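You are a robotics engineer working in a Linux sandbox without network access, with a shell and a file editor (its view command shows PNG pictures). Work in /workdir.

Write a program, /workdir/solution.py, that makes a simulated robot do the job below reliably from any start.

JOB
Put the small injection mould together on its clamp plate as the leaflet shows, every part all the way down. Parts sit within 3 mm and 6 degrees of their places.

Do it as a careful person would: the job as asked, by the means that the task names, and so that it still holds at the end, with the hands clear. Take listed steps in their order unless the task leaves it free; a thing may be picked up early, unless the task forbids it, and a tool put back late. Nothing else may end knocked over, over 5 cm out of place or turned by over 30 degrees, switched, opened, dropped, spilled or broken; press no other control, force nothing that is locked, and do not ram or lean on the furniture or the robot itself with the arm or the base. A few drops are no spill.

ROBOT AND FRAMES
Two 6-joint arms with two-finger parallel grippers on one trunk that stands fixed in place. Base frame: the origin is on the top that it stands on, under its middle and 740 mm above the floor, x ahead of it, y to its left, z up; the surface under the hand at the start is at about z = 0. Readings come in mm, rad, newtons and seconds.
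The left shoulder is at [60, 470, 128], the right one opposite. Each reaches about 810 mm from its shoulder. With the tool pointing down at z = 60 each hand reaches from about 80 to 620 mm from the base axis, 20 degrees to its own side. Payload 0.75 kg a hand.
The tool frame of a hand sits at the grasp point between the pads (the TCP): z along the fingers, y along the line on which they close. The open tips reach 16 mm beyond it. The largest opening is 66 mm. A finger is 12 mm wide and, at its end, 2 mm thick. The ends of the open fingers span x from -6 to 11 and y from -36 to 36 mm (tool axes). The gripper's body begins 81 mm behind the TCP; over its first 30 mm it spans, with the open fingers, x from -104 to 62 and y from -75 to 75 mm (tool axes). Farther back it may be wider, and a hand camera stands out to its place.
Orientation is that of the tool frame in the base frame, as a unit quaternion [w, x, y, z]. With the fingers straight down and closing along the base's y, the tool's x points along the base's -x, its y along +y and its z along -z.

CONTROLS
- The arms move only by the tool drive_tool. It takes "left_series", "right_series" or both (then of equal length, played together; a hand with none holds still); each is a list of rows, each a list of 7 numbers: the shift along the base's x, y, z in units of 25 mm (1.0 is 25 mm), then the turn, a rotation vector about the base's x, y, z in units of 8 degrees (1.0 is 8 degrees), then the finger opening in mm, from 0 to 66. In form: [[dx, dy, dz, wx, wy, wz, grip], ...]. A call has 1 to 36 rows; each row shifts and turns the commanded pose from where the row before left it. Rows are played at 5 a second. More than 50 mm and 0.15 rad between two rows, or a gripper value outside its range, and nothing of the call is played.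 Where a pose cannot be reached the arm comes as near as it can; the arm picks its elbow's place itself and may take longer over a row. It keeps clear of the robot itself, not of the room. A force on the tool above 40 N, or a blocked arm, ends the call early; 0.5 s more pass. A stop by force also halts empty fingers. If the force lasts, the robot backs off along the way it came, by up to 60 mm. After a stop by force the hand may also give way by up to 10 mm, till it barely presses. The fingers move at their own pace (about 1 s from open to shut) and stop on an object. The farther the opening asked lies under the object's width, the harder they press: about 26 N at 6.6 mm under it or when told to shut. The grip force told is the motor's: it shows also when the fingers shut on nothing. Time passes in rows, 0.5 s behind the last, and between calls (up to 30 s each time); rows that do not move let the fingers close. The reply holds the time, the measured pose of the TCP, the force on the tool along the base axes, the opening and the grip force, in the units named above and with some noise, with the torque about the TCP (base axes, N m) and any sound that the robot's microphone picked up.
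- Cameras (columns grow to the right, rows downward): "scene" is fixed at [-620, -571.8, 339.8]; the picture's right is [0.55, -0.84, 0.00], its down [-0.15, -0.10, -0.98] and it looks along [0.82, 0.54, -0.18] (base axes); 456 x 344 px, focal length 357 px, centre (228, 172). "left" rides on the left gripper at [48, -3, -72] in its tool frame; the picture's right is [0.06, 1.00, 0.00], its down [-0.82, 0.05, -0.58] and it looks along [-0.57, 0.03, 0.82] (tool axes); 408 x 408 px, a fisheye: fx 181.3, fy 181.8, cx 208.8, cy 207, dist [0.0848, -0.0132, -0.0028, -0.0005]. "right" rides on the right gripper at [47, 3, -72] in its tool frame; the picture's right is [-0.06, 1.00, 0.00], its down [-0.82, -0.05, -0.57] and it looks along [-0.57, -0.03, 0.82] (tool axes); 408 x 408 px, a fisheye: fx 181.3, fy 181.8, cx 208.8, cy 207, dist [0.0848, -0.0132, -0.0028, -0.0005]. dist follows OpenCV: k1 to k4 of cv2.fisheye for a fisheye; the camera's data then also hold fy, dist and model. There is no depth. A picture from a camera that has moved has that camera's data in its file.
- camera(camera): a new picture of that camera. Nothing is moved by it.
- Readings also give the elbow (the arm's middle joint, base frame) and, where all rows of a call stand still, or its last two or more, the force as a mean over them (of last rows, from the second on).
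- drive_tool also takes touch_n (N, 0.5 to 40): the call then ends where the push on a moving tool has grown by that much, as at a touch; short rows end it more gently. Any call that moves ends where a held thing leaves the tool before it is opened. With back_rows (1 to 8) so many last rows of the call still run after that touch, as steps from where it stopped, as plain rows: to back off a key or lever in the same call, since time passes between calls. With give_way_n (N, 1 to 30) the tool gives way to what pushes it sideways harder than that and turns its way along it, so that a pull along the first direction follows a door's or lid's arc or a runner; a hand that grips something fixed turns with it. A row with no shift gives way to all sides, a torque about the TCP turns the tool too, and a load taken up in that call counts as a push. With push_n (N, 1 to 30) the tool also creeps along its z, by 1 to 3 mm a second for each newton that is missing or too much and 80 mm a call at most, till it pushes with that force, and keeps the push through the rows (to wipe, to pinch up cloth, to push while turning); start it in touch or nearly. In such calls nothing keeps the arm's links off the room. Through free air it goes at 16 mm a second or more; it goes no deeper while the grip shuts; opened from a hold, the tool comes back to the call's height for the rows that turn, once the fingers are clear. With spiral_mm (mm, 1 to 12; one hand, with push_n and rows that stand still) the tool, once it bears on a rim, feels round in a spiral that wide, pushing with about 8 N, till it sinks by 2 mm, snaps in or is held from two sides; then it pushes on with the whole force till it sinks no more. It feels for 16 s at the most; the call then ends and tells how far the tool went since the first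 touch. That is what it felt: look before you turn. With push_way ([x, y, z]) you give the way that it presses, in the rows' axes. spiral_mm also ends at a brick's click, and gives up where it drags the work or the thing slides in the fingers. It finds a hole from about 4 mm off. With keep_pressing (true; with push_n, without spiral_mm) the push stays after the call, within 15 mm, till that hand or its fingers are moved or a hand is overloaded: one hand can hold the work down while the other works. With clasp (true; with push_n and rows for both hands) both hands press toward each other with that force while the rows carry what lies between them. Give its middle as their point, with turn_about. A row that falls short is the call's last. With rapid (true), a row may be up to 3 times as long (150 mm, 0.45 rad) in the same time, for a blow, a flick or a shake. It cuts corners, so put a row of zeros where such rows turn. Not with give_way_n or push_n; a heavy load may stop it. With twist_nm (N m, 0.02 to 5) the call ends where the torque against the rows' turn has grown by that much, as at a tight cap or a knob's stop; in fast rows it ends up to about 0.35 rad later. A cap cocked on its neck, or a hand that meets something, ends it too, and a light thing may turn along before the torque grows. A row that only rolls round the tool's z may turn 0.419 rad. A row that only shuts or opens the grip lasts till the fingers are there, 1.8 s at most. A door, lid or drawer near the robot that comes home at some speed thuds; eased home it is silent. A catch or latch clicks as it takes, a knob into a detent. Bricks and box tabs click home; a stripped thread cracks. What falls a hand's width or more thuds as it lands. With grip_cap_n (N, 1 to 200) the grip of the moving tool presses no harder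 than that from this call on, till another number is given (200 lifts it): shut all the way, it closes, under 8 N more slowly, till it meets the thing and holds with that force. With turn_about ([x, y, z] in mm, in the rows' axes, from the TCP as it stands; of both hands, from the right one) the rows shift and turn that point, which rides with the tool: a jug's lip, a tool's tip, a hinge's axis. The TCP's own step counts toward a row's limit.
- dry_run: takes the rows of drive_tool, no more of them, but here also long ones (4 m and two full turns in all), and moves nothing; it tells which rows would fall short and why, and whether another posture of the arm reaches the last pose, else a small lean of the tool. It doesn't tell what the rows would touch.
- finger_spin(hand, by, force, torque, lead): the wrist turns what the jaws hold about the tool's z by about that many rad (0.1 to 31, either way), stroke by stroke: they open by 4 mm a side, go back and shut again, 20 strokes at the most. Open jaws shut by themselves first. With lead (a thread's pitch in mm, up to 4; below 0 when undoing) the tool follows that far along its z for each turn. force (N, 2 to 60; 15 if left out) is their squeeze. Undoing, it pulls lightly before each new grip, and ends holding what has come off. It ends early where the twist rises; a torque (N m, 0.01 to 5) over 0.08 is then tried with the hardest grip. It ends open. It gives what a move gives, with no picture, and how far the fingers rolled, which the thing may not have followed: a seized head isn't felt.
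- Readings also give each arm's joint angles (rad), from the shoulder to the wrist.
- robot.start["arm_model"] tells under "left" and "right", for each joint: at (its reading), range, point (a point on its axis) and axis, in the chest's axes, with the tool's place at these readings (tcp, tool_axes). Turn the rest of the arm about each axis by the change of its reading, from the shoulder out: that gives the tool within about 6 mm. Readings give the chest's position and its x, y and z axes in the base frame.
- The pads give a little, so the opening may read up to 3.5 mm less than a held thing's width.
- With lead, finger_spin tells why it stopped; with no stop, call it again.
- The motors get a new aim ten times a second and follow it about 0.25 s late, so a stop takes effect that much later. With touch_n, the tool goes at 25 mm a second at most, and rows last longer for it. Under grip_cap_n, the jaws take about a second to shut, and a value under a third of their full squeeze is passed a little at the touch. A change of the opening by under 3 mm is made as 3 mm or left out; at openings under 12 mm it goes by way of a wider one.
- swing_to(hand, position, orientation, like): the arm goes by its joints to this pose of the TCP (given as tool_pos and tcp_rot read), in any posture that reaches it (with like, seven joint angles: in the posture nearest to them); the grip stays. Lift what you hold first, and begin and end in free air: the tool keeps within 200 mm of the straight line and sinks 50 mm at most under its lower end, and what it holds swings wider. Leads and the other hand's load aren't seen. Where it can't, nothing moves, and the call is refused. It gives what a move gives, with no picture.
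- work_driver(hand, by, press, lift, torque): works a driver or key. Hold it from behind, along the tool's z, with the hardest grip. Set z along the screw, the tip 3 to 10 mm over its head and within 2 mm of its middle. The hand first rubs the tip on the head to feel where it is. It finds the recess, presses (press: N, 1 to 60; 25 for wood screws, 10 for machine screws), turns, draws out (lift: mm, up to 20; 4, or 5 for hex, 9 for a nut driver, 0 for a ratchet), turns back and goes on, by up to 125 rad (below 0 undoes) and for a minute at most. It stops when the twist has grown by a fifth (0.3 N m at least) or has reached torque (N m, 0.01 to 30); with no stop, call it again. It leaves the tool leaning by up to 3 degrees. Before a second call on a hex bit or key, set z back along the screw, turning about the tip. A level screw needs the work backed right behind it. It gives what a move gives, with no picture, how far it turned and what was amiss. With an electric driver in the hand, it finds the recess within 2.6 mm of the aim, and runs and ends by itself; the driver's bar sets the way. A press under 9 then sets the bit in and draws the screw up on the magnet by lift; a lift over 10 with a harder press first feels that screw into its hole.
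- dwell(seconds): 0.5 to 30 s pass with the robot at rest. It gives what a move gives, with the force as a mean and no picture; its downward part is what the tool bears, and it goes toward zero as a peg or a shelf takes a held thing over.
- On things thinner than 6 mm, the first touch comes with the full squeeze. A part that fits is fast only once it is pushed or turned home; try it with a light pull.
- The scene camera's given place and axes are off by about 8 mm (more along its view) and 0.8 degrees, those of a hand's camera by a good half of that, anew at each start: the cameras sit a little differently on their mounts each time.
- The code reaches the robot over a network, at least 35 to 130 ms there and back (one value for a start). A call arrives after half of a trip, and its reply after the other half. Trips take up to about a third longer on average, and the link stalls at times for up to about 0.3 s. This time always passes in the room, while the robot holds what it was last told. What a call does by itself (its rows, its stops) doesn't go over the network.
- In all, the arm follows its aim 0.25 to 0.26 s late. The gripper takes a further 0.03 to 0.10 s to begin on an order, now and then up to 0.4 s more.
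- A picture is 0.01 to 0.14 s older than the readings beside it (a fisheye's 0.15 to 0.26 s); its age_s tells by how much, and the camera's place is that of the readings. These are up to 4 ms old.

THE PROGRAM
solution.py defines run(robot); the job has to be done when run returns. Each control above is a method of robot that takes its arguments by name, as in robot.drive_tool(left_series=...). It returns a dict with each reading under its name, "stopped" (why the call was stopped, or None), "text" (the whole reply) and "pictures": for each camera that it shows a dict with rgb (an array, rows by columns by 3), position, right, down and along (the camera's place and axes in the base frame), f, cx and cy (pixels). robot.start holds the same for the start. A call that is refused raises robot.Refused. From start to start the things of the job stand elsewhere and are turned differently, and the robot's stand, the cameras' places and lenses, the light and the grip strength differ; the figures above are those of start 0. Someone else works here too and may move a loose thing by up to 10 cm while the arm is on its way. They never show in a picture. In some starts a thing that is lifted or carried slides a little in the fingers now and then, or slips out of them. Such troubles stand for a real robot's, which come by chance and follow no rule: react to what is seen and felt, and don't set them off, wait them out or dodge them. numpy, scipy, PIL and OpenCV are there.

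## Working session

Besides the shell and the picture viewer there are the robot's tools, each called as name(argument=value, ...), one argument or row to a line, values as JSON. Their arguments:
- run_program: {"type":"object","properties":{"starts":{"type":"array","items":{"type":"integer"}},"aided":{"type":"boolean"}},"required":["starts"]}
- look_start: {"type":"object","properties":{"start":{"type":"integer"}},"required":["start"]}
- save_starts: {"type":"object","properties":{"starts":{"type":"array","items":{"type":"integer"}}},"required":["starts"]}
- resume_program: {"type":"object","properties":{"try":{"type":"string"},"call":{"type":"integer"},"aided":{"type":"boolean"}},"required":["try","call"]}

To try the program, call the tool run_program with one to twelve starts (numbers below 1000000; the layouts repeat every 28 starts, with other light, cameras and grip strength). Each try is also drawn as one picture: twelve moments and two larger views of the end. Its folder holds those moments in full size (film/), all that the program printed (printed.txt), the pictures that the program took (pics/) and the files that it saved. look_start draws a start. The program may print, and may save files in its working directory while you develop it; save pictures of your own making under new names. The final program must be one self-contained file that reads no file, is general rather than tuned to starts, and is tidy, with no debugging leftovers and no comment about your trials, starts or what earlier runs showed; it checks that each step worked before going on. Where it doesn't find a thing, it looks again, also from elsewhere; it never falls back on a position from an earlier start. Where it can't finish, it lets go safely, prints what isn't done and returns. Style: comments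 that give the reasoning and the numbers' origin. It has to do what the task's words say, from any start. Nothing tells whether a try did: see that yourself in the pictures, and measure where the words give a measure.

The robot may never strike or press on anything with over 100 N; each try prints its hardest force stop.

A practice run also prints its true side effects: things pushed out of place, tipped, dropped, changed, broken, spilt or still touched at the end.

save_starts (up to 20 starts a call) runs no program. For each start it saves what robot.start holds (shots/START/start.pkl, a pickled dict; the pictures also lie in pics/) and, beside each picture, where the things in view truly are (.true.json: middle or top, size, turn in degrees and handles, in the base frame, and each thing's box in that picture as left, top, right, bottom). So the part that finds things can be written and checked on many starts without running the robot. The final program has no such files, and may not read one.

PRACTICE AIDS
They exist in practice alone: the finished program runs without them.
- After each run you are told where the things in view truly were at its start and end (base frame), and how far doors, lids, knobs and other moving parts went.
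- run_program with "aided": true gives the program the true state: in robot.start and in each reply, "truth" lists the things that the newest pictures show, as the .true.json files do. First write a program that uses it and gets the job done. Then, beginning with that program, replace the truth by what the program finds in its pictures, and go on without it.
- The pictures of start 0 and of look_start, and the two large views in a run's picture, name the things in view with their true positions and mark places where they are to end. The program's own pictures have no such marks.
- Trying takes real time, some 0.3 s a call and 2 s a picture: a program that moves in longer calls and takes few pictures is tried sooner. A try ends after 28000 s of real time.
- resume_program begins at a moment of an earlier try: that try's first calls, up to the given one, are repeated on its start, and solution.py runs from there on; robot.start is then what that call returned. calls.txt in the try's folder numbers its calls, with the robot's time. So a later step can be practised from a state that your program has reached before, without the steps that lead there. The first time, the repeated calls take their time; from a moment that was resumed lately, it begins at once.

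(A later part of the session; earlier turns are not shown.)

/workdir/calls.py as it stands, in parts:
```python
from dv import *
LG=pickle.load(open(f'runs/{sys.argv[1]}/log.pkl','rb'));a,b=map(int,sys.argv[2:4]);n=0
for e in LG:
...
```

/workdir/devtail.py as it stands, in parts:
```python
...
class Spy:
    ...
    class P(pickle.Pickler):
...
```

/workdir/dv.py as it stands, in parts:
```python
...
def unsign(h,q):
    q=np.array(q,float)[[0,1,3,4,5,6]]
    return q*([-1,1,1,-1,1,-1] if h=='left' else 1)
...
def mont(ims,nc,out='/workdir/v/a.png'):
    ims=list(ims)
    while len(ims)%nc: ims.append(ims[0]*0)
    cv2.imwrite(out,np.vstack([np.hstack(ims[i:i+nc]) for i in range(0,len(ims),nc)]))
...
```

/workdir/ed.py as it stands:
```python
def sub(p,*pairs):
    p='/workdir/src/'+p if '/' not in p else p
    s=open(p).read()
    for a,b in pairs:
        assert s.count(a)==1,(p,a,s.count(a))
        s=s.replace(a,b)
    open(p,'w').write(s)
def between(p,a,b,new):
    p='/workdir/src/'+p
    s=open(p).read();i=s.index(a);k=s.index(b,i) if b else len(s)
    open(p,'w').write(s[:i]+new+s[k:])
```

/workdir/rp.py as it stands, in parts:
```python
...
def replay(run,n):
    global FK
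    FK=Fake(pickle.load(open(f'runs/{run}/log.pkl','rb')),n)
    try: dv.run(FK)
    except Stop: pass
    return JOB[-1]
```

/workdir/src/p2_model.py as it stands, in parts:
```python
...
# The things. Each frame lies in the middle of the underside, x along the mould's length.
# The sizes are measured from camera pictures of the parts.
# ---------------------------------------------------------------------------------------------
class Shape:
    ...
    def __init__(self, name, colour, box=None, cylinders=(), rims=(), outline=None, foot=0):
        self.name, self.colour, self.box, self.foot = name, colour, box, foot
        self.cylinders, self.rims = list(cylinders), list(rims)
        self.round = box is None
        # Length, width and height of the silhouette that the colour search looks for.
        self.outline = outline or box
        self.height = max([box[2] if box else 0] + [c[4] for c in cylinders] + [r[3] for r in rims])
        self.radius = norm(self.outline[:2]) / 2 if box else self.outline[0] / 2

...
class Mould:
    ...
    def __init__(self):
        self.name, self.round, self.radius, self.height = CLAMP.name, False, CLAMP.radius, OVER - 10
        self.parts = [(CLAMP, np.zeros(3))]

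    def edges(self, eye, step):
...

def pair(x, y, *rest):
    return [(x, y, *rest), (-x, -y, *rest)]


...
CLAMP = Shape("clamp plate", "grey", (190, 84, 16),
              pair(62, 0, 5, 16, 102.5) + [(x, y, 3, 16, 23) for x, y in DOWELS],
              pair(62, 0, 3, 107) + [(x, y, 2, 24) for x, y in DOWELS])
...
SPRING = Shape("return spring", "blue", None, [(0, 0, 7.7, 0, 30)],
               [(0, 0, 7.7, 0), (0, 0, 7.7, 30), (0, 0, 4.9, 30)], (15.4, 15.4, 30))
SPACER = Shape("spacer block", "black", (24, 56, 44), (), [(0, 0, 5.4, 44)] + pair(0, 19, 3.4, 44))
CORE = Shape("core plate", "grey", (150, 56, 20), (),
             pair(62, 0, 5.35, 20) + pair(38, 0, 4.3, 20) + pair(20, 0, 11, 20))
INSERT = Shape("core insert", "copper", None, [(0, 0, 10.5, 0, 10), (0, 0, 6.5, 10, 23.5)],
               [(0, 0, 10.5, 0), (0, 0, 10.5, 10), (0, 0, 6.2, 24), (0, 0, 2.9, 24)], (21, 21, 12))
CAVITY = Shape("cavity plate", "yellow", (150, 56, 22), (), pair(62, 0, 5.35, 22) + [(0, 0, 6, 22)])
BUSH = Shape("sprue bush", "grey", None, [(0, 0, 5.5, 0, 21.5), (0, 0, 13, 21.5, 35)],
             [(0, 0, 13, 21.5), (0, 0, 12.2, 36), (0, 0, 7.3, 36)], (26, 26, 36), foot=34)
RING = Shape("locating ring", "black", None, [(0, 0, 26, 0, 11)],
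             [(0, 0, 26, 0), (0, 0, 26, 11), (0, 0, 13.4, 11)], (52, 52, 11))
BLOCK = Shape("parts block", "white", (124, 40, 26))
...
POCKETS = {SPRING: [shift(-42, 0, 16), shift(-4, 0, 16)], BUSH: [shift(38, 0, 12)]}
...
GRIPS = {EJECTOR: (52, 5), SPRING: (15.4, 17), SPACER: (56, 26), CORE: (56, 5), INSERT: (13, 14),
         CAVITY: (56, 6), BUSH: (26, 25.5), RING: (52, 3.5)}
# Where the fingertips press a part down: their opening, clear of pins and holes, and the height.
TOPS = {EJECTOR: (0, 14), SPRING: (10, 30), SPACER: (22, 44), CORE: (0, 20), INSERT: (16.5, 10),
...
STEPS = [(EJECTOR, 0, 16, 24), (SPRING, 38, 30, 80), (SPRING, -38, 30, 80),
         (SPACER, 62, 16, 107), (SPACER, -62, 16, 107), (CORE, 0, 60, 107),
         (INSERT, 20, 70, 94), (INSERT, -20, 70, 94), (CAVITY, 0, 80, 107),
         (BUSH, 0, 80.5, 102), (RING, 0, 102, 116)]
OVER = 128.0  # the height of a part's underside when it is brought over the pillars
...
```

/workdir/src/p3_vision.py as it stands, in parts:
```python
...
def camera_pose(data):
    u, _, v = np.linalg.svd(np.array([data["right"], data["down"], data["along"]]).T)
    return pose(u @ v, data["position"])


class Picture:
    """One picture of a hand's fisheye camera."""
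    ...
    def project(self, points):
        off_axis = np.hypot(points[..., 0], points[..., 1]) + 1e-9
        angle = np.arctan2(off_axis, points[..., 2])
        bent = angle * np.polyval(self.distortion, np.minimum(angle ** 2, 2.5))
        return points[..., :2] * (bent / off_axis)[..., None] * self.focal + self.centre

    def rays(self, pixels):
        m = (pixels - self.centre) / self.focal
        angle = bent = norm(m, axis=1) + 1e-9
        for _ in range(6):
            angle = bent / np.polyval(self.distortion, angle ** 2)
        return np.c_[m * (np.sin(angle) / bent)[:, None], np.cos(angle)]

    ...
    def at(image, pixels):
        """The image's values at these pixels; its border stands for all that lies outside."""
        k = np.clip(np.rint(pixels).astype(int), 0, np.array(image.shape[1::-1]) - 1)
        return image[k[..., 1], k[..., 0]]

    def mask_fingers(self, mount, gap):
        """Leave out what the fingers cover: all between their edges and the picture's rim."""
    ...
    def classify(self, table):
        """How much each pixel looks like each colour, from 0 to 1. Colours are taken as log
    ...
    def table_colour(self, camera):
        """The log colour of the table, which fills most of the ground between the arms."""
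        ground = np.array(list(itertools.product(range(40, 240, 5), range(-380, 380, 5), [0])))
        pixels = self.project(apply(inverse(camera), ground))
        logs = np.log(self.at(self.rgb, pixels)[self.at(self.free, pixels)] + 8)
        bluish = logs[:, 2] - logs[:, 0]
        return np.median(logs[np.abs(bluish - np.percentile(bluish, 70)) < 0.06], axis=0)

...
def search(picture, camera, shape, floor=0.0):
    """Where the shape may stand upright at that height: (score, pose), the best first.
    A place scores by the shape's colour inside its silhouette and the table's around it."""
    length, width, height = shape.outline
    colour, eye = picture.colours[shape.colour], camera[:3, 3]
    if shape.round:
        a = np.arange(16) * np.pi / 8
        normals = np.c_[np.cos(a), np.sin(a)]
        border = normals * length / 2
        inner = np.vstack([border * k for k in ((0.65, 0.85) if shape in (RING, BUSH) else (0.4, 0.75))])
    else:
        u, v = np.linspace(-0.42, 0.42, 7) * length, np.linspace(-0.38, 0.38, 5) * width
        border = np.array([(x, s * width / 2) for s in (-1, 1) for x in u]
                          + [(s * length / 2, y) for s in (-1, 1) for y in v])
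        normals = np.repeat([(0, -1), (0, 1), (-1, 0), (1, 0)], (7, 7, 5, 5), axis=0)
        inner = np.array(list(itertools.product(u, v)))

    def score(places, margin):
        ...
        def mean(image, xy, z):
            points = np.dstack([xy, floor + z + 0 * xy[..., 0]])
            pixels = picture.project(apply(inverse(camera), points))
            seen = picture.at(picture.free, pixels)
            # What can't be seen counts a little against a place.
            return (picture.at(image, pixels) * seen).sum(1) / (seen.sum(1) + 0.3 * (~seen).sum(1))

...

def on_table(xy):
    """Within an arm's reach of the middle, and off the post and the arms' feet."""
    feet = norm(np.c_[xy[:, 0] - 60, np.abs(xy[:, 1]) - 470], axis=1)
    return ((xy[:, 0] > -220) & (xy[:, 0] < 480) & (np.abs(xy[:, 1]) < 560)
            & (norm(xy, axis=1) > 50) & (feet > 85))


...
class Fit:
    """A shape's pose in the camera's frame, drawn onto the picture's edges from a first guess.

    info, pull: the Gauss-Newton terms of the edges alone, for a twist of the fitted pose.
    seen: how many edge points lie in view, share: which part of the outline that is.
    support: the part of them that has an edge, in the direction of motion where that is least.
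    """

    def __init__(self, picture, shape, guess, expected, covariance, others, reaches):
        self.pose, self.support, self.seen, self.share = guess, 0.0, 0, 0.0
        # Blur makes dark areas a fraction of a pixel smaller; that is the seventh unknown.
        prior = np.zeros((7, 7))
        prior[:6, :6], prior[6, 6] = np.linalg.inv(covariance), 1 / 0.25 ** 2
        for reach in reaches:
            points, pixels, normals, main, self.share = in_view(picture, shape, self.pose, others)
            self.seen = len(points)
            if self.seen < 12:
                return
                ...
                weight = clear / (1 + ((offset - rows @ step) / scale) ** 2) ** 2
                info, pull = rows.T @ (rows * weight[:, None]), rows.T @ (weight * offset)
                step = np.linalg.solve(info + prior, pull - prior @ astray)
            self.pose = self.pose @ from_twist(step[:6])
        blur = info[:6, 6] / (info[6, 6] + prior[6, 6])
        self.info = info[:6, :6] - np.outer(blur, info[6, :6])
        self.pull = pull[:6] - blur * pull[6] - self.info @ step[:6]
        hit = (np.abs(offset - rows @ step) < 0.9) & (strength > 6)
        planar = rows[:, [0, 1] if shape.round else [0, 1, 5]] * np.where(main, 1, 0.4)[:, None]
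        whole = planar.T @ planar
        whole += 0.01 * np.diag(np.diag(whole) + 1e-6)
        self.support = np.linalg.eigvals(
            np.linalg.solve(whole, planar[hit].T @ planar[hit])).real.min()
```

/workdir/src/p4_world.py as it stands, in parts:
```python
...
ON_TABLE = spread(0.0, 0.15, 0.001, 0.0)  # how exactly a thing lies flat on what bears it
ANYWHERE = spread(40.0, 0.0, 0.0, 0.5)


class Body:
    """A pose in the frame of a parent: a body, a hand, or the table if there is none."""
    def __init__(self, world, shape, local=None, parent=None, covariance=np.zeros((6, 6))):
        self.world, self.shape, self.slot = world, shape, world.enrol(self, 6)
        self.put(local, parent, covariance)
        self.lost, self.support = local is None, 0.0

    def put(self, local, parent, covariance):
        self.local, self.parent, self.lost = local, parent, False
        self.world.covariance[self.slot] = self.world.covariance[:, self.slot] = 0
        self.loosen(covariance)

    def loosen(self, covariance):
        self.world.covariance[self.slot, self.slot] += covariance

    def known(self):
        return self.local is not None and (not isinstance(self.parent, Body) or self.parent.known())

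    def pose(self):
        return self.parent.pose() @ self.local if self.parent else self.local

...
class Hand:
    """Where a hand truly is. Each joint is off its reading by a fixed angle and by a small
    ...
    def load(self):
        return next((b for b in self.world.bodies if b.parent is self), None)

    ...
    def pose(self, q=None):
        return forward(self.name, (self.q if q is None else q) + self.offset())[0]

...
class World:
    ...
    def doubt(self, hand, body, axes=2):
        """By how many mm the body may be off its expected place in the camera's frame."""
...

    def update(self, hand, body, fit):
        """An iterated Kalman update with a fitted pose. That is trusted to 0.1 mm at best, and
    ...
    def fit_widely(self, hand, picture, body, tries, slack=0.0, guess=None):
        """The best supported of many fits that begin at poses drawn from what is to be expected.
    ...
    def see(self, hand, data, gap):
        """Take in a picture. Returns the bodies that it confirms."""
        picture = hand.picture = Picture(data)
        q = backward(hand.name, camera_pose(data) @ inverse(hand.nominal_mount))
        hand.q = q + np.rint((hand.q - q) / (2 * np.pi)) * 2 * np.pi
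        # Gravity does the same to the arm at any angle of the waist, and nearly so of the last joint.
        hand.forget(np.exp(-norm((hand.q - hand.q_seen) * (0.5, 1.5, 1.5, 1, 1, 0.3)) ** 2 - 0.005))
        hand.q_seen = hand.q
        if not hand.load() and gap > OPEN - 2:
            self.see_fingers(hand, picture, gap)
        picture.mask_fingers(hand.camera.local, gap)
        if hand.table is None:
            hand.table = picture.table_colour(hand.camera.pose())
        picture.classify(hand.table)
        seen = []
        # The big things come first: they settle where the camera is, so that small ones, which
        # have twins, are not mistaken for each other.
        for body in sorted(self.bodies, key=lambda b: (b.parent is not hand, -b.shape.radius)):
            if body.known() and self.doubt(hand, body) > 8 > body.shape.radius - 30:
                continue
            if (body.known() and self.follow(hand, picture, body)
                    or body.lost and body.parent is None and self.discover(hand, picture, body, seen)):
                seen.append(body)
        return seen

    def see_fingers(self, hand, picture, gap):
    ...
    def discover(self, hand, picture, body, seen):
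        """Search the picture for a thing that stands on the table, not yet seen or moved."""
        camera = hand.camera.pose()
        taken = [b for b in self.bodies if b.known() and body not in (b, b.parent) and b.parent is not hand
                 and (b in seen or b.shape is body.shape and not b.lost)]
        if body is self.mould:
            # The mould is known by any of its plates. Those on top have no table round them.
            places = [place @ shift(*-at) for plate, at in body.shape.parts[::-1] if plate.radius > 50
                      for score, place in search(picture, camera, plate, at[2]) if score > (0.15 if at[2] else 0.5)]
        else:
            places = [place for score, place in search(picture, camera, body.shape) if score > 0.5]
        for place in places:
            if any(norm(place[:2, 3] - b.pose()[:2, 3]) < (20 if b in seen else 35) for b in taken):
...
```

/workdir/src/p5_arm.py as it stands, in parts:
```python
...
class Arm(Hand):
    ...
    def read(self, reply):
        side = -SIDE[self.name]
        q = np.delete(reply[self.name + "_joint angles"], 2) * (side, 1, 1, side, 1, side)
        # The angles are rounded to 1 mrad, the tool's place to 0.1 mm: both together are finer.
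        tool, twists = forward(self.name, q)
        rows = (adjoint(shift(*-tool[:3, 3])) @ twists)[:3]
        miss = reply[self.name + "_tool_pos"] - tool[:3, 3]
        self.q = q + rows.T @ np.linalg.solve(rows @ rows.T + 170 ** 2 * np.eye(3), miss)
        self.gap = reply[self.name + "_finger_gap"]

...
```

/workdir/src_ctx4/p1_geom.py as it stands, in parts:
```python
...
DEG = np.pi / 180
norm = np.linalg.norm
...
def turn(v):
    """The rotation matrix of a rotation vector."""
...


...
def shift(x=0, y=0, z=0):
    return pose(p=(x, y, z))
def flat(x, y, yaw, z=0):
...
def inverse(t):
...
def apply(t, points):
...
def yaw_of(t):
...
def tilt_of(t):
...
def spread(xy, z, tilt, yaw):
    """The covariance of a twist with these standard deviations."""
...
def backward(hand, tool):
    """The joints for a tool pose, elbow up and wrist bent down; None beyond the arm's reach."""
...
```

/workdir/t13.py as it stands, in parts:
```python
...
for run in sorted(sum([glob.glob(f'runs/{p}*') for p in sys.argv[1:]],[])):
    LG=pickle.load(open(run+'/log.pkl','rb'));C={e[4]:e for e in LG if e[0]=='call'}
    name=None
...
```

View /workdir/v/a.png

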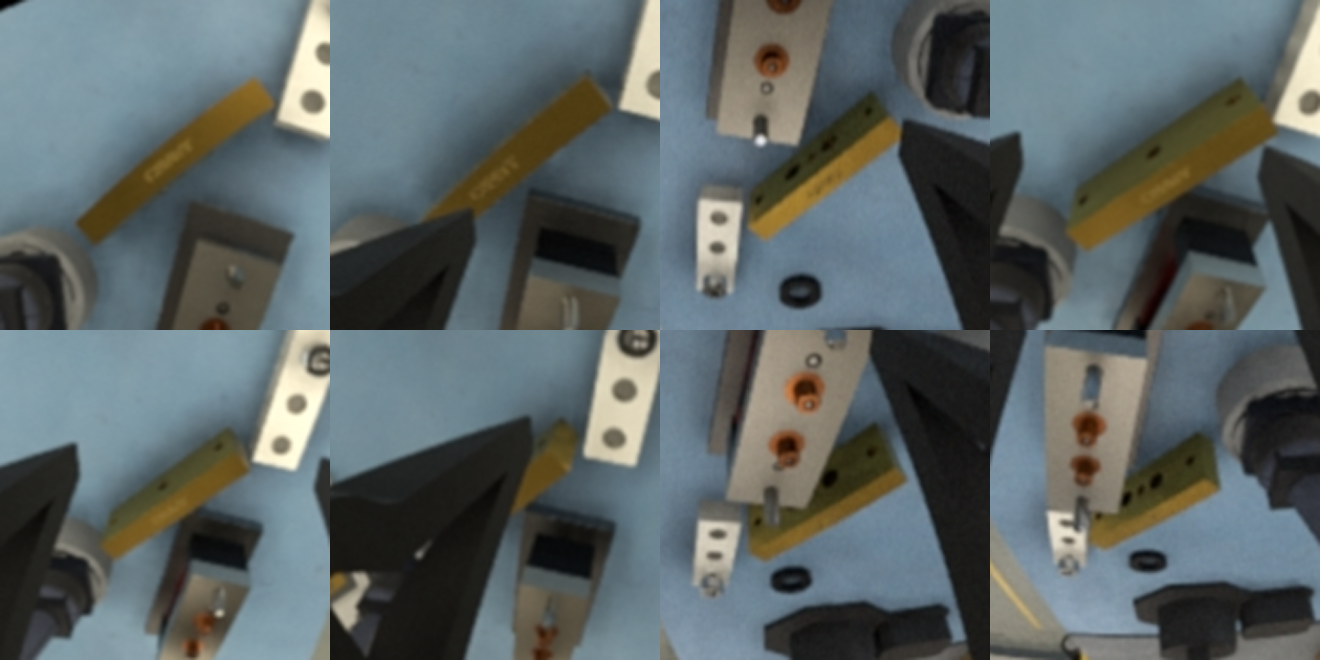

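```bash
cd /workdir && cp -r src src_ctx6 && python3 - <<'E'
from ed import *
sub('p2_model.py',
('''        self.name, self.colour, self.box, self.foot = name, colour, box, foot
''','''        self.name, self.colour, self.box, self.foot, self.part = name, colour, box, foot, self
'''),
('''        self.name, self.round, self.radius, self.height = CLAMP.name, False, CLAMP.radius, OVER - 10
        self.parts = [(CLAMP, np.zeros(3))]
''','''        self.name, self.round, self.radius, self.height = CLAMP.name, False, CLAMP.radius, OVER - 10
        self.part, self.parts = self, [(CLAMP, np.zeros(3))]
'''),
('''def pair(x, y, *rest):''','''class Tipped:
    """A part that has fallen over, taken as a thing of its own, to be gripped along its y.
    rest is the part's pose in it. Set down in the pose righted, it comes to lie a step nearer
    to upright. Lying round parts show their outline at the height of the axis, the foot."""

    def __init__(self, part, rest, outline, tips, righted=None, foot=0, round_=False):
        self.part, self.rest, self.outline, self.foot, self.round = part, rest, outline, foot, round_
        self.name, self.colour, self.box = part.name, part.colour, None
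        self.height, self.radius = outline[2], norm(outline[:2]) / 2
        self.righted = inverse(rest) if righted is None else righted
        GRIPS[self] = outline[1], tips

    def edges(self, eye, step):
        points, directions, main = self.part.edges(apply(inverse(self.rest), eye), step)
        return apply(self.rest, points), directions @ self.rest[:3, :3].T, main | self.part.round

    def hides(self, eye, points, grown):
        return self.part.hides(apply(inverse(self.rest), eye), apply(inverse(self.rest), points), grown)

    def distance(self, points):
        return self.part.distance(apply(inverse(self.rest), points))


def pair(x, y, *rest):'''),
('''pair(62, 0, 5.35, 20) + pair(38, 0, 4.3, 20) + pair(20, 0, 11, 20))''',
 '''pair(62, 0, 5.35, 20) + pair(38, 0, 4.3, 20) + pair(20, 0, 11, 20)
             + pair(62, 0, 5.35, 0) + pair(38, 0, 4.3, 0) + pair(20, 0, 3, 0))'''),
('''(150, 56, 22), (), pair(62, 0, 5.35, 22) + [(0, 0, 6, 22)])''',
 '''(150, 56, 22), (),
               pair(62, 0, 5.35, 22) + [(0, 0, 6, 22)] + pair(62, 0, 5.35, 0) + pair(20, 0, 8, 0))'''),
('''# Where the fingertips press a part down''','''# How fallen parts lie. A plate on its edge topples by itself once it leans by 55 degrees.
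LYING, ON_EDGE, LEANING = turn(90 * DEG * Y), turn(-90 * DEG * X), turn(55 * DEG * X)
TIPPED = [Tipped(SPRING, pose(LYING, (-15, 0, 7.7)), (30, 15.4, 12), 2.5, foot=4),
          Tipped(SPACER, pose(LYING, (-22, 0, 12)), (44, 56, 24), 8),
          Tipped(SPACER, pose(LYING @ turn(90 * DEG * Z), (-22, 0, 28)), (44, 24, 56), 30),
          Tipped(INSERT, pose(LYING, (-9, 0, 10.5)), (18, 21, 14), 4, foot=7),
          Tipped(BUSH, pose(LYING, (-29, 0, 13)), (15, 26, 18), 7, foot=8),
          Tipped(BUSH, pose(LYING @ LYING, (0, 0, 36)), (26, 26, 14.5), 3, pose(LYING.T, (0, 0, 13)), 12, True),
          *(Tipped(plate, pose(ON_EDGE, (0, -height / 2, width / 2)), (length, height, width), width - 14,
                   pose(LEANING, (0, 0, height / 2 * LEANING[2, 1])))
            for plate in (EJECTOR, CORE, CAVITY) for length, width, height in [plate.box])]
# Where the fingertips press a part down'''))
sub('p3_vision.py',
('if shape in (RING, BUSH) else','if shape.part in (RING, BUSH) else'),
('''        planar = rows[:, [0, 1] if''','''        self.matched = hit.mean()
        planar = rows[:, [0, 1] if'''),
('''    support: the part of them that has an edge, in the direction of motion where that is least.
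''','''    matched: the part of them that has an edge, support: the same for the main edges, in the
    direction of motion where it is least.
'''),
('self.pose, self.support, self.seen, self.share = guess, 0.0, 0, 0.0','self.pose, self.seen, self.share, self.matched, self.support = guess, 0, 0.0, 0.0, 0.0'))
sub('p4_world.py',
('''ANYWHERE = spread(40.0, 0.0, 0.0, 0.5)
''','''ANYWHERE = spread(40.0, 0.0, 0.0, 0.5)
ASKEW = spread(0.0, 3.0, 0.08, 0.0)  # what has fallen may lean on something
'''),
('self.lost, self.support = local is None, 0.0','self.lost, self.fallen, self.support = local is None, False, 0.0'),
('''            if body.known() and self.doubt(hand, body) > 8 > body.shape.radius - 30:
                continue
            if (body''','''            if body.fallen and body.lost:
                continue
            if body.known() and self.doubt(hand, body) > 8 > body.shape.radius - 30:
                continue
            if (body'''),
('''                seen.append(body)
        return seen
''','''                seen.append(body)
        return seen + [b for b in self.bodies if b.fallen and b.lost and self.recover(hand, picture, b, seen)]
'''),
('''b.shape is body.shape and not b.lost)]''','''b.shape.part is body.shape and not b.lost)]'''))
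s=open('src/p4_world.py').read()+'''
    def recover(self, hand, picture, body, seen):
        """Search the picture for a part that has fallen. It may lie any way up, on the table or
        on a plate, or hang on the pins over its seat. The likeliest of all that is taken."""
        camera, part, mould, before = hand.camera.pose(), body.shape.part, self.mould, body.local
        things = [(s, mould.pose() @ shift(*at)) for s, at in mould.shape.parts]
        things += [(b.shape, b.pose()) for b in self.bodies[1:] if b.known() and not b.lost]
        plates = [(s.box, at) for s, at in things if s.box]

        def floor_under(place):
            return max([round(at[2, 3] + box[2]) for box, at in plates
                        if np.all(np.abs(inverse(at) @ place)[:2, 3] < np.array(box[:2]) / 2)], default=0)

        places = []
        for shape, floor in itertools.product([part] + [t for t in TIPPED if t.part is part],
                                              {0, *(round(at[2, 3] + box[2]) for box, at in plates)}):
            for score, place in search(picture, camera, shape, floor):
                if score > (0.1 if floor else 0.25) and floor_under(place) == floor:
                    places += [(shape, place)] + [(shape, place @ flat(0, 0, np.pi))] * (shape is not part)
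        due, x, z, meets = STEPS[len(mould.shape.parts) - 1]
        places += [(part, mould.pose() @ shift(x, 0, high)) for high in range(int(z), meets, 8) if due is part]
        best = 0.7, None
        for shape, place in places:
            if any(s.colour == part.colour and norm((place - at)[:3, 3]) < 15 + 10 * (s is not part) for s, at in things):
                continue
            body.shape = shape
            body.put(place, None, ASKEW + ANYWHERE)
            fit = self.fit_widely(hand, picture, body, 8, guess=inverse(camera) @ place)
            note("    candidate", (TIPPED.index(shape) if shape in TIPPED else -1), place[:3, 3], yaw_of(place) / DEG, fit.support, fit.matched, fit.seen, fit.share, getattr(fit, "surprise", 0))
            if fit.support > 0.55 and fit.share > 0.5 and fit.seen > 20 and fit.surprise < 4.5:
                best = max(best, ((fit.support + 2 * fit.matched) / 3, (shape, place, fit)), key=lambda b: b[0])
        if best[1] is None:
            body.shape = part
            body.drop(before)
            return False
        body.shape, place, fit = best[1]
        body.put(place, None, ASKEW + ANYWHERE)
        self.update(hand, body, fit)
        return True
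'''
s=s.replace('''    def loosen(self, covariance):
        self.world.covariance[self.slot, self.slot] += covariance
''','''    def drop(self, near):
        """Note that the body has fallen, and is to be sought near this pose."""
        self.shape = self.shape.part
        self.put(flat(*near[:2, 3], 0), None, ON_TABLE)
        self.lost = self.fallen = True

    def loosen(self, covariance):
        self.world.covariance[self.slot, self.slot] += covariance
''').replace('''            body.shape = part
            body.drop(before)''','''            body.drop(before)''')
open('src/p4_world.py','w').write(s)
E
cat > t14.py <<'E'
"""offline test of World.recover on logged pictures: t14.py run call word"""
from dv import *
import dv
V='-v' in sys.argv
def note(*a):
    if V: print(*[f'{x:.2f}' if isinstance(x,float) else x for x in a])
dv.note=note
SH={s.name:s for s in (CLAMP,EJECTOR,SPRING,SPACER,CORE,INSERT,CAVITY,BUSH,RING,BLOCK)}
def test(run,n,name,L,near):
    C={e[4]:e for e in L if e[0]=='call'};_,_,h,cam,mount,gap,bodies,errors,npart=[e for e in L if e[0]=='state' and e[1]==n][0]
    st=L[0][1];w=World();data=C[n][3]['pictures'][h]
    hand=Hand(w,h,unsign(h,st[h+'_joint angles']),camera_pose(st['pictures'][h]));hand.errors=errors.copy();hand.camera.put(mount,hand,spread(.3,.5,.002,.002))
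    w.covariance[hand.slot,hand.slot]=np.eye(12)*.003**2
    hand.q=backward(h,camera_pose(data)@inverse(hand.nominal_mount))
    w.mould.shape.parts+=[(s,np.array([x0,0,z0])) for s,x0,z0,_ in STEPS[:npart-1]];w.mould.put(bodies[0][1],None,spread(1,.1,.001,.005))
    w.bodies=[w.mould]+[Body(w,SH[b[0]],b[1],None,spread(1,.1,.001,.005)) for b in bodies[1:] if b[1] is not None and not b[2]]
    body=Body(w,SH[name]);body.drop(shift(*near));w.bodies.append(body)
    pic=Picture(data);pic.mask_fingers(mount,gap);pic.classify(pic.table_colour(hand.camera.pose()))
    t0=time.time();ok=w.recover(hand,pic,body,[])
    tr=[(t['centre'],t['tilt']) for t in C[n][3]['truth'] if name in t['name']]
    if ok:
        T=body.pose()@getattr(body.shape,'rest',np.eye(4));c=apply(T,Z*body.shape.part.height/2)
        t=min(tr,key=lambda t:norm(c-t[0])) if tr else (0*c,0)
        print(run[-3:],n,name,'posture',TIPPED.index(body.shape) if body.shape in TIPPED else -1,'err',(c-t[0]).round(),'tilt',round(tilt_of(T)/DEG),t[1],'top dir',round(np.arctan2(T[1,2],T[0,2])/DEG),'sup %.2f'%body.support,'%.0fs'%(time.time()-t0))
    else: print(run[-3:],n,name,'NOT FOUND',tr,cam[:3,3].round())
if len(sys.argv)>2 and sys.argv[1]!='-v':
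    L=pickle.load(open(f'runs/{sys.argv[1]}/log.pkl','rb'))
    for n in sys.argv[3:]:
        if n!='-v': test(sys.argv[1],int(n),[k for k in SH if sys.argv[2] in k][0],L,(0,0,0))
else:
  for run in sorted(glob.glob('runs/024*')):
    L=pickle.load(open(run+'/log.pkl','rb'))
    for i,e in enumerate(L):
        if e[0]=='note' and e[1].startswith('DROP'):
            test(run,[x for x in L[i:] if x[0]=='state'][0][1],' '.join(e[1].split()[1:3]),L,(0,0,0))
E
python3 t14.py; python3 t14.py 019_start57 cavity 330 332 335 338 340 345
```

```text
100 28 return spring posture 0 err [ 0. -1. -1.] tilt 87 90 top dir -99 sup 0.99 1s
100 43 return spring posture 0 err [-0.  0. -1.] tilt 93 90 top dir -15 sup 0.87 1s
100 57 sprue bush posture 5 err [-1.  1.  0.] tilt 180 180 top dir 37 sup 0.81 4s
100 72 spacer block posture 1 err [-4.  1. -1.] tilt 90 90 top dir 41 sup 0.99 3s
100 86 spacer block posture -1 err [-5.  2. -0.] tilt 1 0 top dir 171 sup 0.96 3s
100 99 core insert posture -1 err [-1.  1. -0.] tilt 1 0 top dir 84 sup 0.99 0s
100 114 core insert posture 3 err [-2. -8. -1.] tilt 87 0 top dir -123 sup 0.80 1s
100 129 locating ring posture -1 err [ 3. -0. -2.] tilt 2 0 top dir 66 sup 0.90 0s
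102 27 return spring posture 0 err [-2. -0. -1.] tilt 97 90 top dir 154 sup 0.85 1s
102 41 return spring posture 0 err [-1. -2. -1.] tilt 93 90 top dir -14 sup 0.95 1s
102 55 sprue bush posture 5 err [-1. -0. -1.] tilt 177 180 top dir -76 sup 0.95 2s
102 70 spacer block posture -1 err [1. 3. 0.] tilt 5 0 top dir -90 sup 0.99 2s
102 84 spacer block posture 1 err [-78. -75.  15.] tilt 73 90 top dir 110 sup 0.65 2s
102 104 core insert posture -1 err [-0. -0. -0.] tilt 1 0 top dir 63 sup 0.98 0s
102 118 locating ring posture -1 err [-1. -1. -2.] tilt 2 0 top dir 78 sup 0.87 0s
107 29 return spring posture 0 err [ 5. -2. -1.] tilt 88 90 top dir -138 sup 0.82 1s
107 43 return spring posture -1 err [ 2. -2. -3.] tilt 11 176 top dir 4 sup 0.79 0s
107 58 sprue bush NOT FOUND [([-126.0, -51.0, 13.0], 90)] [218.  95. 230.]
107 75 spacer block NOT FOUND [([1735.0, -453.0, -728.0], 90), ([236.0, -242.0, 22.0], 0)] [161.   9. 234.]
107 90 spacer block posture -1 err [ 7. -2. -0.] tilt 1 0 top dir -166 sup 0.92 2s
107 104 core insert posture -1 err [ 4.  1. -1.] tilt 3 0 top dir 1 sup 0.99 1s
107 117 core insert posture 3 err [ 9. -5. -0.] tilt 97 90 top dir -151 sup 0.64 1s
107 132 locating ring posture -1 err [ 4.  1. -2.] tilt 2 180 top dir -64 sup 0.92 0s
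110 28 return spring NOT FOUND [([543.0, 746.0, -733.0], 90), ([230.0, 269.0, 31.0], 0)] [204. 107. 243.]
110 42 return spring posture 0 err [10.  4. -1.] tilt 91 90 top dir -171 sup 0.91 1s
110 56 sprue bush posture 4 err [-564.  353.  762.] tilt 98 180 top dir -126 sup 0.69 5s
110 71 spacer block posture -1 err [11. -0. -1.] tilt 3 0 top dir 11 sup 0.95 3s
110 85 spacer block posture -1 err [11.  1.  0.] tilt 0 0 top dir -24 sup 0.96 3s
110 99 core insert NOT FOUND [([274.0, -2.0, 9.0], 106), ([98.0, 141.0, 12.0], 0)] [ 89. 193. 231.]
110 117 locating ring posture -1 err [ 9.  2. -3.] tilt 5 0 top dir -69 sup 0.86 0s
t57 330 cavity plate posture 8 err [ 5.  3. -1.] tilt 86 90 top dir 131 sup 0.99 2s
t57 332 cavity plate posture 8 err [ 7. -1. -1.] tilt 86 90 top dir -49 sup 0.84 2s
t57 335 cavity plate posture 8 err [ 6.  2. -0.] tilt 90 90 top dir 131 sup 0.92 2s
t57 338 cavity plate posture 8 err [6. 2. 0.] tilt 89 90 top dir 131 sup 0.94 2s
t57 340 cavity plate posture 8 err [ 6.  1. -0.] tilt 90 90 top dir 131 sup 0.67 1s
t57 345 cavity plate NOT FOUND [([113.0, 98.0, 28.0], 90)] [ 178. -169.  258.]
```

```bash
cd /workdir && sed -i 's/places += \[(shape, place)\] + \[(shape, place @ flat(0, 0, np.pi))\] \* (shape is not part)/places += [(shape, place, score)] + [(shape, place @ flat(0, 0, np.pi), score)] * (shape is not part)/; s/places += \[(part, mould.pose() @ shift(x, 0, high)) for/places += [(part, mould.pose() @ shift(x, 0, high), 0.5) for/; s/for shape, place in places:/for shape, place, score in places:/; s/yaw_of(place) \/ DEG, fit.support/yaw_of(place) \/ DEG, "score", score, fit.support/' src/p4_world.py; f(){ python3 t14.py "$@" -v | awk '$1!="candidate" || $(NF-4)>0.5'; }; f 024_start100 insert 114; f 024_start102 spacer 84; f 024_start110 bush 56;  f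 024_start107 insert 117; f 024_start100 bush 57; f 019_start57 cavity 335 338
```

```text
    candidate -1 [129.55 -11.2    0.  ] 0.00 score 0.56 0.76 0.79 38 0.85 1.11
    candidate -1 [132.81 -18.89   0.  ] 0.00 score 0.34 0.78 0.82 34 0.86 1.13
    candidate -1 [215.62 -90.87  22.  ] 0.00 score 0.22 0.87 0.89 37 1.00 2.58
    candidate 3 [130.77 -17.23   0.  ] 57.16 score 0.47 0.65 0.71 35 0.83 1.05
    candidate 3 [130.77 -17.23   0.  ] -122.84 score 0.47 0.80 0.93 28 0.57 1.50
    candidate 3 [130.93 -11.     0.  ] 78.95 score 0.36 0.66 0.80 30 0.78 1.25
    candidate 3 [130.93 -11.     0.  ] -101.05 score 0.36 0.62 0.69 36 0.93 0.61
100 114 core insert posture 3 err [-2. -8. -1.] tilt 87 0 top dir -123 sup 0.80 1s
    candidate 1 [228.9  141.96   0.  ] 61.05 score 0.44 0.53 0.58 74 0.82 0.87
    candidate 1 [228.9  141.96   0.  ] -118.95 score 0.44 0.58 0.62 71 0.85 0.76
    candidate 1 [145.49  70.36  16.  ] 108.14 score 0.13 0.65 0.77 102 0.85 3.82
102 84 spacer block posture 1 err [-78. -75.  15.] tilt 73 90 top dir 110 sup 0.65 2s
    candidate 4 [219.85 214.17  26.  ] -105.59 score 0.57 0.69 0.85 26 0.73 2.23
110 56 sprue bush posture 4 err [-564.  353.  762.] tilt 98 180 top dir -126 sup 0.69 5s
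    candidate -1 [209.45  77.45   0.  ] 0.00 score 0.66 0.64 0.70 40 1.00 0.90
    candidate -1 [202.9   75.58   0.  ] 0.00 score 0.44 0.69 0.71 42 1.00 2.19
    candidate -1 [210.6  70.3   0. ] 0.00 score 0.29 0.60 0.71 41 1.00 1.19
    candidate 3 [206.15  75.41   0.  ] -102.89 score 0.79 0.51 0.69 45 1.00 1.26
    candidate 3 [212.88  73.06   0.  ] 26.64 score 0.46 0.60 0.66 44 1.00 0.65
    candidate 3 [212.88  73.06   0.  ] -153.36 score 0.46 0.64 0.77 47 1.00 1.99
    candidate 3 [198.22  74.77   0.  ] 139.81 score 0.29 0.52 0.66 44 1.00 0.26
    candidate 3 [198.22  74.77   0.  ] -40.19 score 0.29 0.52 0.70 47 1.00 0.69
107 117 core insert posture 3 err [ 9. -5. -0.] tilt 97 90 top dir -151 sup 0.64 1s
    candidate -1 [64.19 26.78  0.  ] 0.00 score 0.55 0.65 0.70 47 1.00 1.76
    candidate -1 [ 92.92 163.47  16.  ] 0.00 score 0.30 0.54 0.51 35 1.00 0.68
    candidate 5 [59.28 28.76  0.  ] 0.00 score 0.80 0.75 0.86 22 1.00 0.14
    candidate 5 [59.28 28.76  0.  ] -180.00 score 0.80 0.81 0.91 22 1.00 0.04
100 57 sprue bush posture 5 err [-1.  1.  0.] tilt 180 180 top dir 37 sup 0.81 4s
    candidate 8 [121.8   98.61   0.  ] 41.40 score 0.46 0.92 0.96 137 0.95 0.14
    candidate 8 [121.8   98.61   0.  ] -138.60 score 0.46 0.93 0.95 129 0.95 0.12
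    candidate 8 [106.51  86.72   0.  ] -136.31 score 0.29 0.56 0.77 118 0.94 0.62
    candidate -1 [150.45 -29.26  80.04] 76.80 score 0.50 0.92 0.89 114 0.97 4.23
    candidate -1 [150.44 -29.27  88.04] 76.80 score 0.50 0.94 0.89 116 0.96 6.19
    candidate -1 [150.44 -29.27  96.04] 76.80 score 0.50 0.55 0.61 204 1.00 0.66
t57 335 cavity plate posture 8 err [ 6.  2. -0.] tilt 90 90 top dir 131 sup 0.92 1s
    candidate -1 [120.5   96.96   0.  ] 41.49 score 0.26 0.51 0.55 148 0.97 2.27
    candidate 8 [117.35  98.25   0.  ] 42.06 score 0.43 0.94 0.99 157 0.99 0.17
    candidate 8 [117.35  98.25   0.  ] -137.94 score 0.43 0.87 0.86 174 0.99 0.16
t57 338 cavity plate posture 8 err [6. 2. 0.] tilt 89 90 top dir 131 sup 0.94 2s
```

```bash
cd /workdir && python3 - <<'E'
from ed import *
sub('p3_vision.py',
('''def on_table(xy):''','''def overlap(picture, shape, place):
    """How well the silhouette of a shape, at this place in the camera's frame, and the patch of
    its colour there cover each other: what they have in common over what either has."""
    eye = inverse(place)[:3, 3]
    outline = np.rint(picture.project(apply(place, shape.edges(eye, 3.0)[0]))).astype(np.int32)
    around = cv2.fillConvexPoly(np.zeros(picture.free.shape, np.uint8), cv2.convexHull(outline), 1)
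    around = picture.free & (cv2.dilate(around, np.ones((11, 11), np.uint8)) > 0)
    inside = shape.hides(eye, eye + 999 * picture.rays(np.argwhere(around)[:, ::-1]) @ place[:3, :3], 0)
    colour = picture.colours[shape.colour][around]
    return np.minimum(inside, colour).sum() / (np.maximum(inside, colour).sum() + 1)


def on_table(xy):'''))
between('p4_world.py','    def recover(',None,'''    def recover(self, hand, picture, body):
        """Search the picture for a part that has fallen. It may lie any way up on the table or on
        a plate, stand in its pocket or hang on its pins. The likeliest of all that is taken."""
        camera, part, mould, before = hand.camera.pose(), body.shape.part, self.mould, body.local
        things = [(s, mould.pose() @ shift(*at)) for s, at in mould.shape.parts]
        things += [(b.shape, b.pose()) for b in self.bodies[1:] if b.known() and not b.lost]
        tops = [(round(at[2, 3] + s.box[2]), s.box[:2], inverse(at)) for s, at in things if s.box]

        def floor_under(place):
            return max([z for z, size, into in tops if np.all(2 * abs(into @ place)[:2, 3] < size)], default=0)

        due, x, seat, meets = STEPS[len(mould.shape.parts) - 1]
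        places = [(part, mould.pose() @ shift(x, 0, z)) for z in np.arange(seat, meets, 8) if due is part]
        places += [(part, at @ pocket) for s, at in things if s is BLOCK for pocket in POCKETS.get(part, ())]
        for shape in [part] + [t for t in TIPPED if t.part is part]:
            for floor in {0, *(top[0] for top in tops)}:
                places += [(shape, place @ flat(0, 0, yaw)) for score, place in search(picture, camera, shape, floor)
                           if score > (0.1 if floor else 0.25) and floor_under(place) == floor
                           for yaw in ((0,) if shape is part else (0, np.pi))]
        options = []
        for shape, place in places:
            if not any(s.part is part and norm((place - at)[:3, 3]) < 14 for s, at in things):
                body.shape = shape
                body.put(place, None, ASKEW + ANYWHERE)
                fit = self.fit_widely(hand, picture, body, 8, guess=inverse(camera) @ place)
                if fit.support > 0.5 and fit.share > 0.5 and fit.seen > 20 and fit.surprise < 4.5:
                    covered = overlap(picture, shape, fit.pose)
                    note("    candidate", (TIPPED.index(shape) if shape in TIPPED else -1), place[:3, 3], yaw_of(place) / DEG, fit.support, fit.matched, covered, fit.seen, fit.share, fit.surprise)
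                    options += [((fit.support + 2 * fit.matched + covered) / 4, shape, place, fit)] * int(covered > 0.3)
        quality, *best = max(options, key=lambda option: option[0], default=[0])
        if quality < 0.7:
            body.drop(before)
            return False
        body.shape, place, fit = best
        body.put(place, None, ASKEW + ANYWHERE)
        self.update(hand, body, fit)
        return True
''')
sub('p4_world.py',('self.recover(hand, picture, b, seen)','self.recover(hand, picture, b)'))
E
sed -i 's/w.recover(hand,pic,body,\[\])/w.recover(hand,pic,body)/' t14.py; f(){ python3 t14.py "$@" -v | cut -c1-110; }; f 024_start102 spacer 84; f 024_start110 bush 56;  f 024_start107 insert 117; f 024_start100 bush 57; f 019_start57 cavity 335 338; f 024_start107 spring 29 43
```

```text
    candidate 1 [228.9  141.96   0.  ] 61.05 0.53 0.58 0.81098104 74 0.82 0.87
    candidate 1 [228.9  141.96   0.  ] -118.95 0.58 0.62 0.81003726 71 0.85 0.76
    candidate 1 [145.49  70.36  16.  ] 108.14 0.65 0.77 0.25776684 102 0.85 3.82
    candidate 1 [145.49  70.36  16.  ] -71.86 0.50 0.55 0.25591746 55 0.94 1.19
102 84 spacer block NOT FOUND [([226.0, 147.0, 12.0], 90), ([35.0, 221.0, 22.0], 0)] [223.  54. 241.]
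    candidate 4 [219.85 214.17  26.  ] -105.59 0.69 0.85 0.72019553 26 0.73 2.23
110 56 sprue bush posture 4 err [-564.  353.  762.] tilt 98 180 top dir -126 sup 0.69 5s
    candidate -1 [209.45  77.45   0.  ] 0.00 0.64 0.70 0.42384902 40 1.00 0.90
    candidate -1 [202.9   75.58   0.  ] 0.00 0.69 0.71 0.4707726 42 1.00 2.19
    candidate -1 [210.6  70.3   0. ] 0.00 0.60 0.71 0.42092204 41 1.00 1.19
    candidate 3 [206.15  75.41   0.  ] -102.89 0.51 0.69 0.526579 45 1.00 1.26
    candidate 3 [212.88  73.06   0.  ] 26.64 0.60 0.66 0.38544697 44 1.00 0.65
    candidate 3 [212.88  73.06   0.  ] -153.36 0.64 0.77 0.38695008 47 1.00 1.99
    candidate 3 [198.22  74.77   0.  ] 139.81 0.52 0.66 0.26963204 44 1.00 0.26
    candidate 3 [198.22  74.77   0.  ] -40.19 0.52 0.70 0.40408292 47 1.00 0.69
107 117 core insert NOT FOUND [([201.0, 76.0, 10.0], 90), ([68.0, 189.0, 12.0], 0)] [185.  -5. 229.]
    candidate -1 [64.19 26.78  0.  ] 0.00 0.65 0.70 0.5660925 47 1.00 1.76
    candidate -1 [ 92.92 163.47  16.  ] 0.00 0.54 0.51 0.5447371 35 1.00 0.68
    candidate 5 [59.28 28.76  0.  ] 0.00 0.75 0.86 0.6274328 22 1.00 0.14
    candidate 5 [59.28 28.76  0.  ] -180.00 0.81 0.91 0.63496757 22 1.00 0.04
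100 57 sprue bush posture 5 err [-1.  1.  0.] tilt 180 180 top dir 37 sup 0.81 4s
    candidate -1 [150.45 -29.26  80.04] 76.80 0.92 0.89 0.0003797418 114 0.97 4.23
    candidate -1 [150.44 -29.27  96.04] 76.80 0.55 0.61 0.0010388314 204 1.00 0.66
    candidate 8 [121.8   98.61   0.  ] 41.40 0.92 0.96 0.51548904 137 0.95 0.14
    candidate 8 [121.8   98.61   0.  ] -138.60 0.93 0.95 0.51548904 129 0.95 0.12
    candidate 8 [106.51  86.72   0.  ] -136.31 0.56 0.77 0.4231273 118 0.94 0.62
t57 335 cavity plate posture 8 err [ 6.  2. -0.] tilt 90 90 top dir 131 sup 0.92 2s
    candidate -1 [120.5   96.96   0.  ] 41.49 0.51 0.55 0.35046247 148 0.97 2.27
    candidate 8 [117.35  98.25   0.  ] 42.06 0.94 0.99 0.48317838 157 0.99 0.17
    candidate 8 [117.35  98.25   0.  ] -137.94 0.87 0.86 0.48317838 174 0.99 0.16
t57 338 cavity plate posture 8 err [6. 2. 0.] tilt 89 90 top dir 131 sup 0.94 2s
    candidate -1 [264.48 138.    15.96] 104.62 0.71 0.82 0.21093129 40 0.77 1.73
    candidate -1 [281.49 158.52   0.  ] 0.00 0.77 0.83 0.6486329 24 0.52 1.44
    candidate -1 [277.63 152.01  26.  ] 0.00 0.66 0.69 0.6572767 59 1.00 2.03
    candidate -1 [269.91 144.27  26.  ] 0.00 0.70 0.75 0.44634184 36 0.92 0.98
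    candidate 0 [276.75 151.59  26.  ] 48.35 0.81 0.85 0.72507846 34 0.85 1.72
    candidate 0 [276.75 151.59  26.  ] -131.65 0.82 0.92 0.7136933 24 0.62 1.15
    candidate 0 [264.86 174.67  26.  ] 178.47 0.68 0.75 0.2974084 24 0.75 0.71
107 29 return spring posture 0 err [ 5. -2. -1.] tilt 88 90 top dir -138 sup 0.82 1s
    candidate -1 [62.5  8.   0. ] 0.00 0.79 0.92 0.87498266 60 1.00 3.19
    candidate -1 [80.77  7.56 16.  ] 0.00 0.64 0.67 0.8442144 57 0.98 3.65
    candidate 0 [59.28  7.64  0.  ] 177.71 0.52 0.71 0.6334864 21 0.58 0.30
107 43 return spring posture -1 err [ 2. -2. -3.] tilt 11 176 top dir 4 sup 0.79 0s
```

```bash
cd /workdir && python3 - <<'E'
from dv import *
ims=[]
for run,w,tl in (('024_start107','insert',60),('024_start110','insert',60),('024_start107','bush',60)):
    L=pickle.load(open(f'runs/{run}/log.pkl','rb'));C={e[4]:e for e in L if e[0]=='call'};c=[]
    for e in L:
        if e[0]=='state':
            r=C[e[1]][3]
            for t in r['truth']:
                if w in t['name'] and 'brass' not in t['name'] and t['tilt']>tl and t['centre'][2]>0: c.append((norm(e[3][:3,3]-t['centre']),e,t))
    for d,e,t in sorted(c,key=lambda x:x[0])[:2]:
        pic=C[e[1]][3]['pictures'][e[2]];P=Picture(pic);u=P.project(apply(inverse(e[3]),[t['centre']]))[0];print(run,e[1],round(d),t['centre'],t['tilt'])
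        P.mask_fingers(e[4],e[5]);P.classify(P.table_colour(e[3]));cut=lambda im:cv2.resize(cv2.getRectSubPix(im,(50,50),tuple(map(float,u))),None,fx=4,fy=4,interpolation=cv2.INTER_CUBIC)
        ims.append(np.vstack([cut(pic['rgb'][:,:,::-1].copy()),cut(cv2.cvtColor((255*P.colours['copper' if w=='insert' else 'grey']).astype(np.uint8),cv2.COLOR_GRAY2BGR))]))
mont(ims,len(ims))
E
```

```text
024_start107 117 234 [201.0, 76.0, 10.0] 90
024_start107 132 239 [201.0, 76.0, 10.0] 90
024_start110 117 295 [274.0, -2.0, 9.0] 106
024_start110 101 301 [274.0, -2.0, 9.0] 106
024_start107 63 341 [-126.0, -51.0, 13.0] 90
024_start107 94 361 [-126.0, -51.0, 13.0] 90
```

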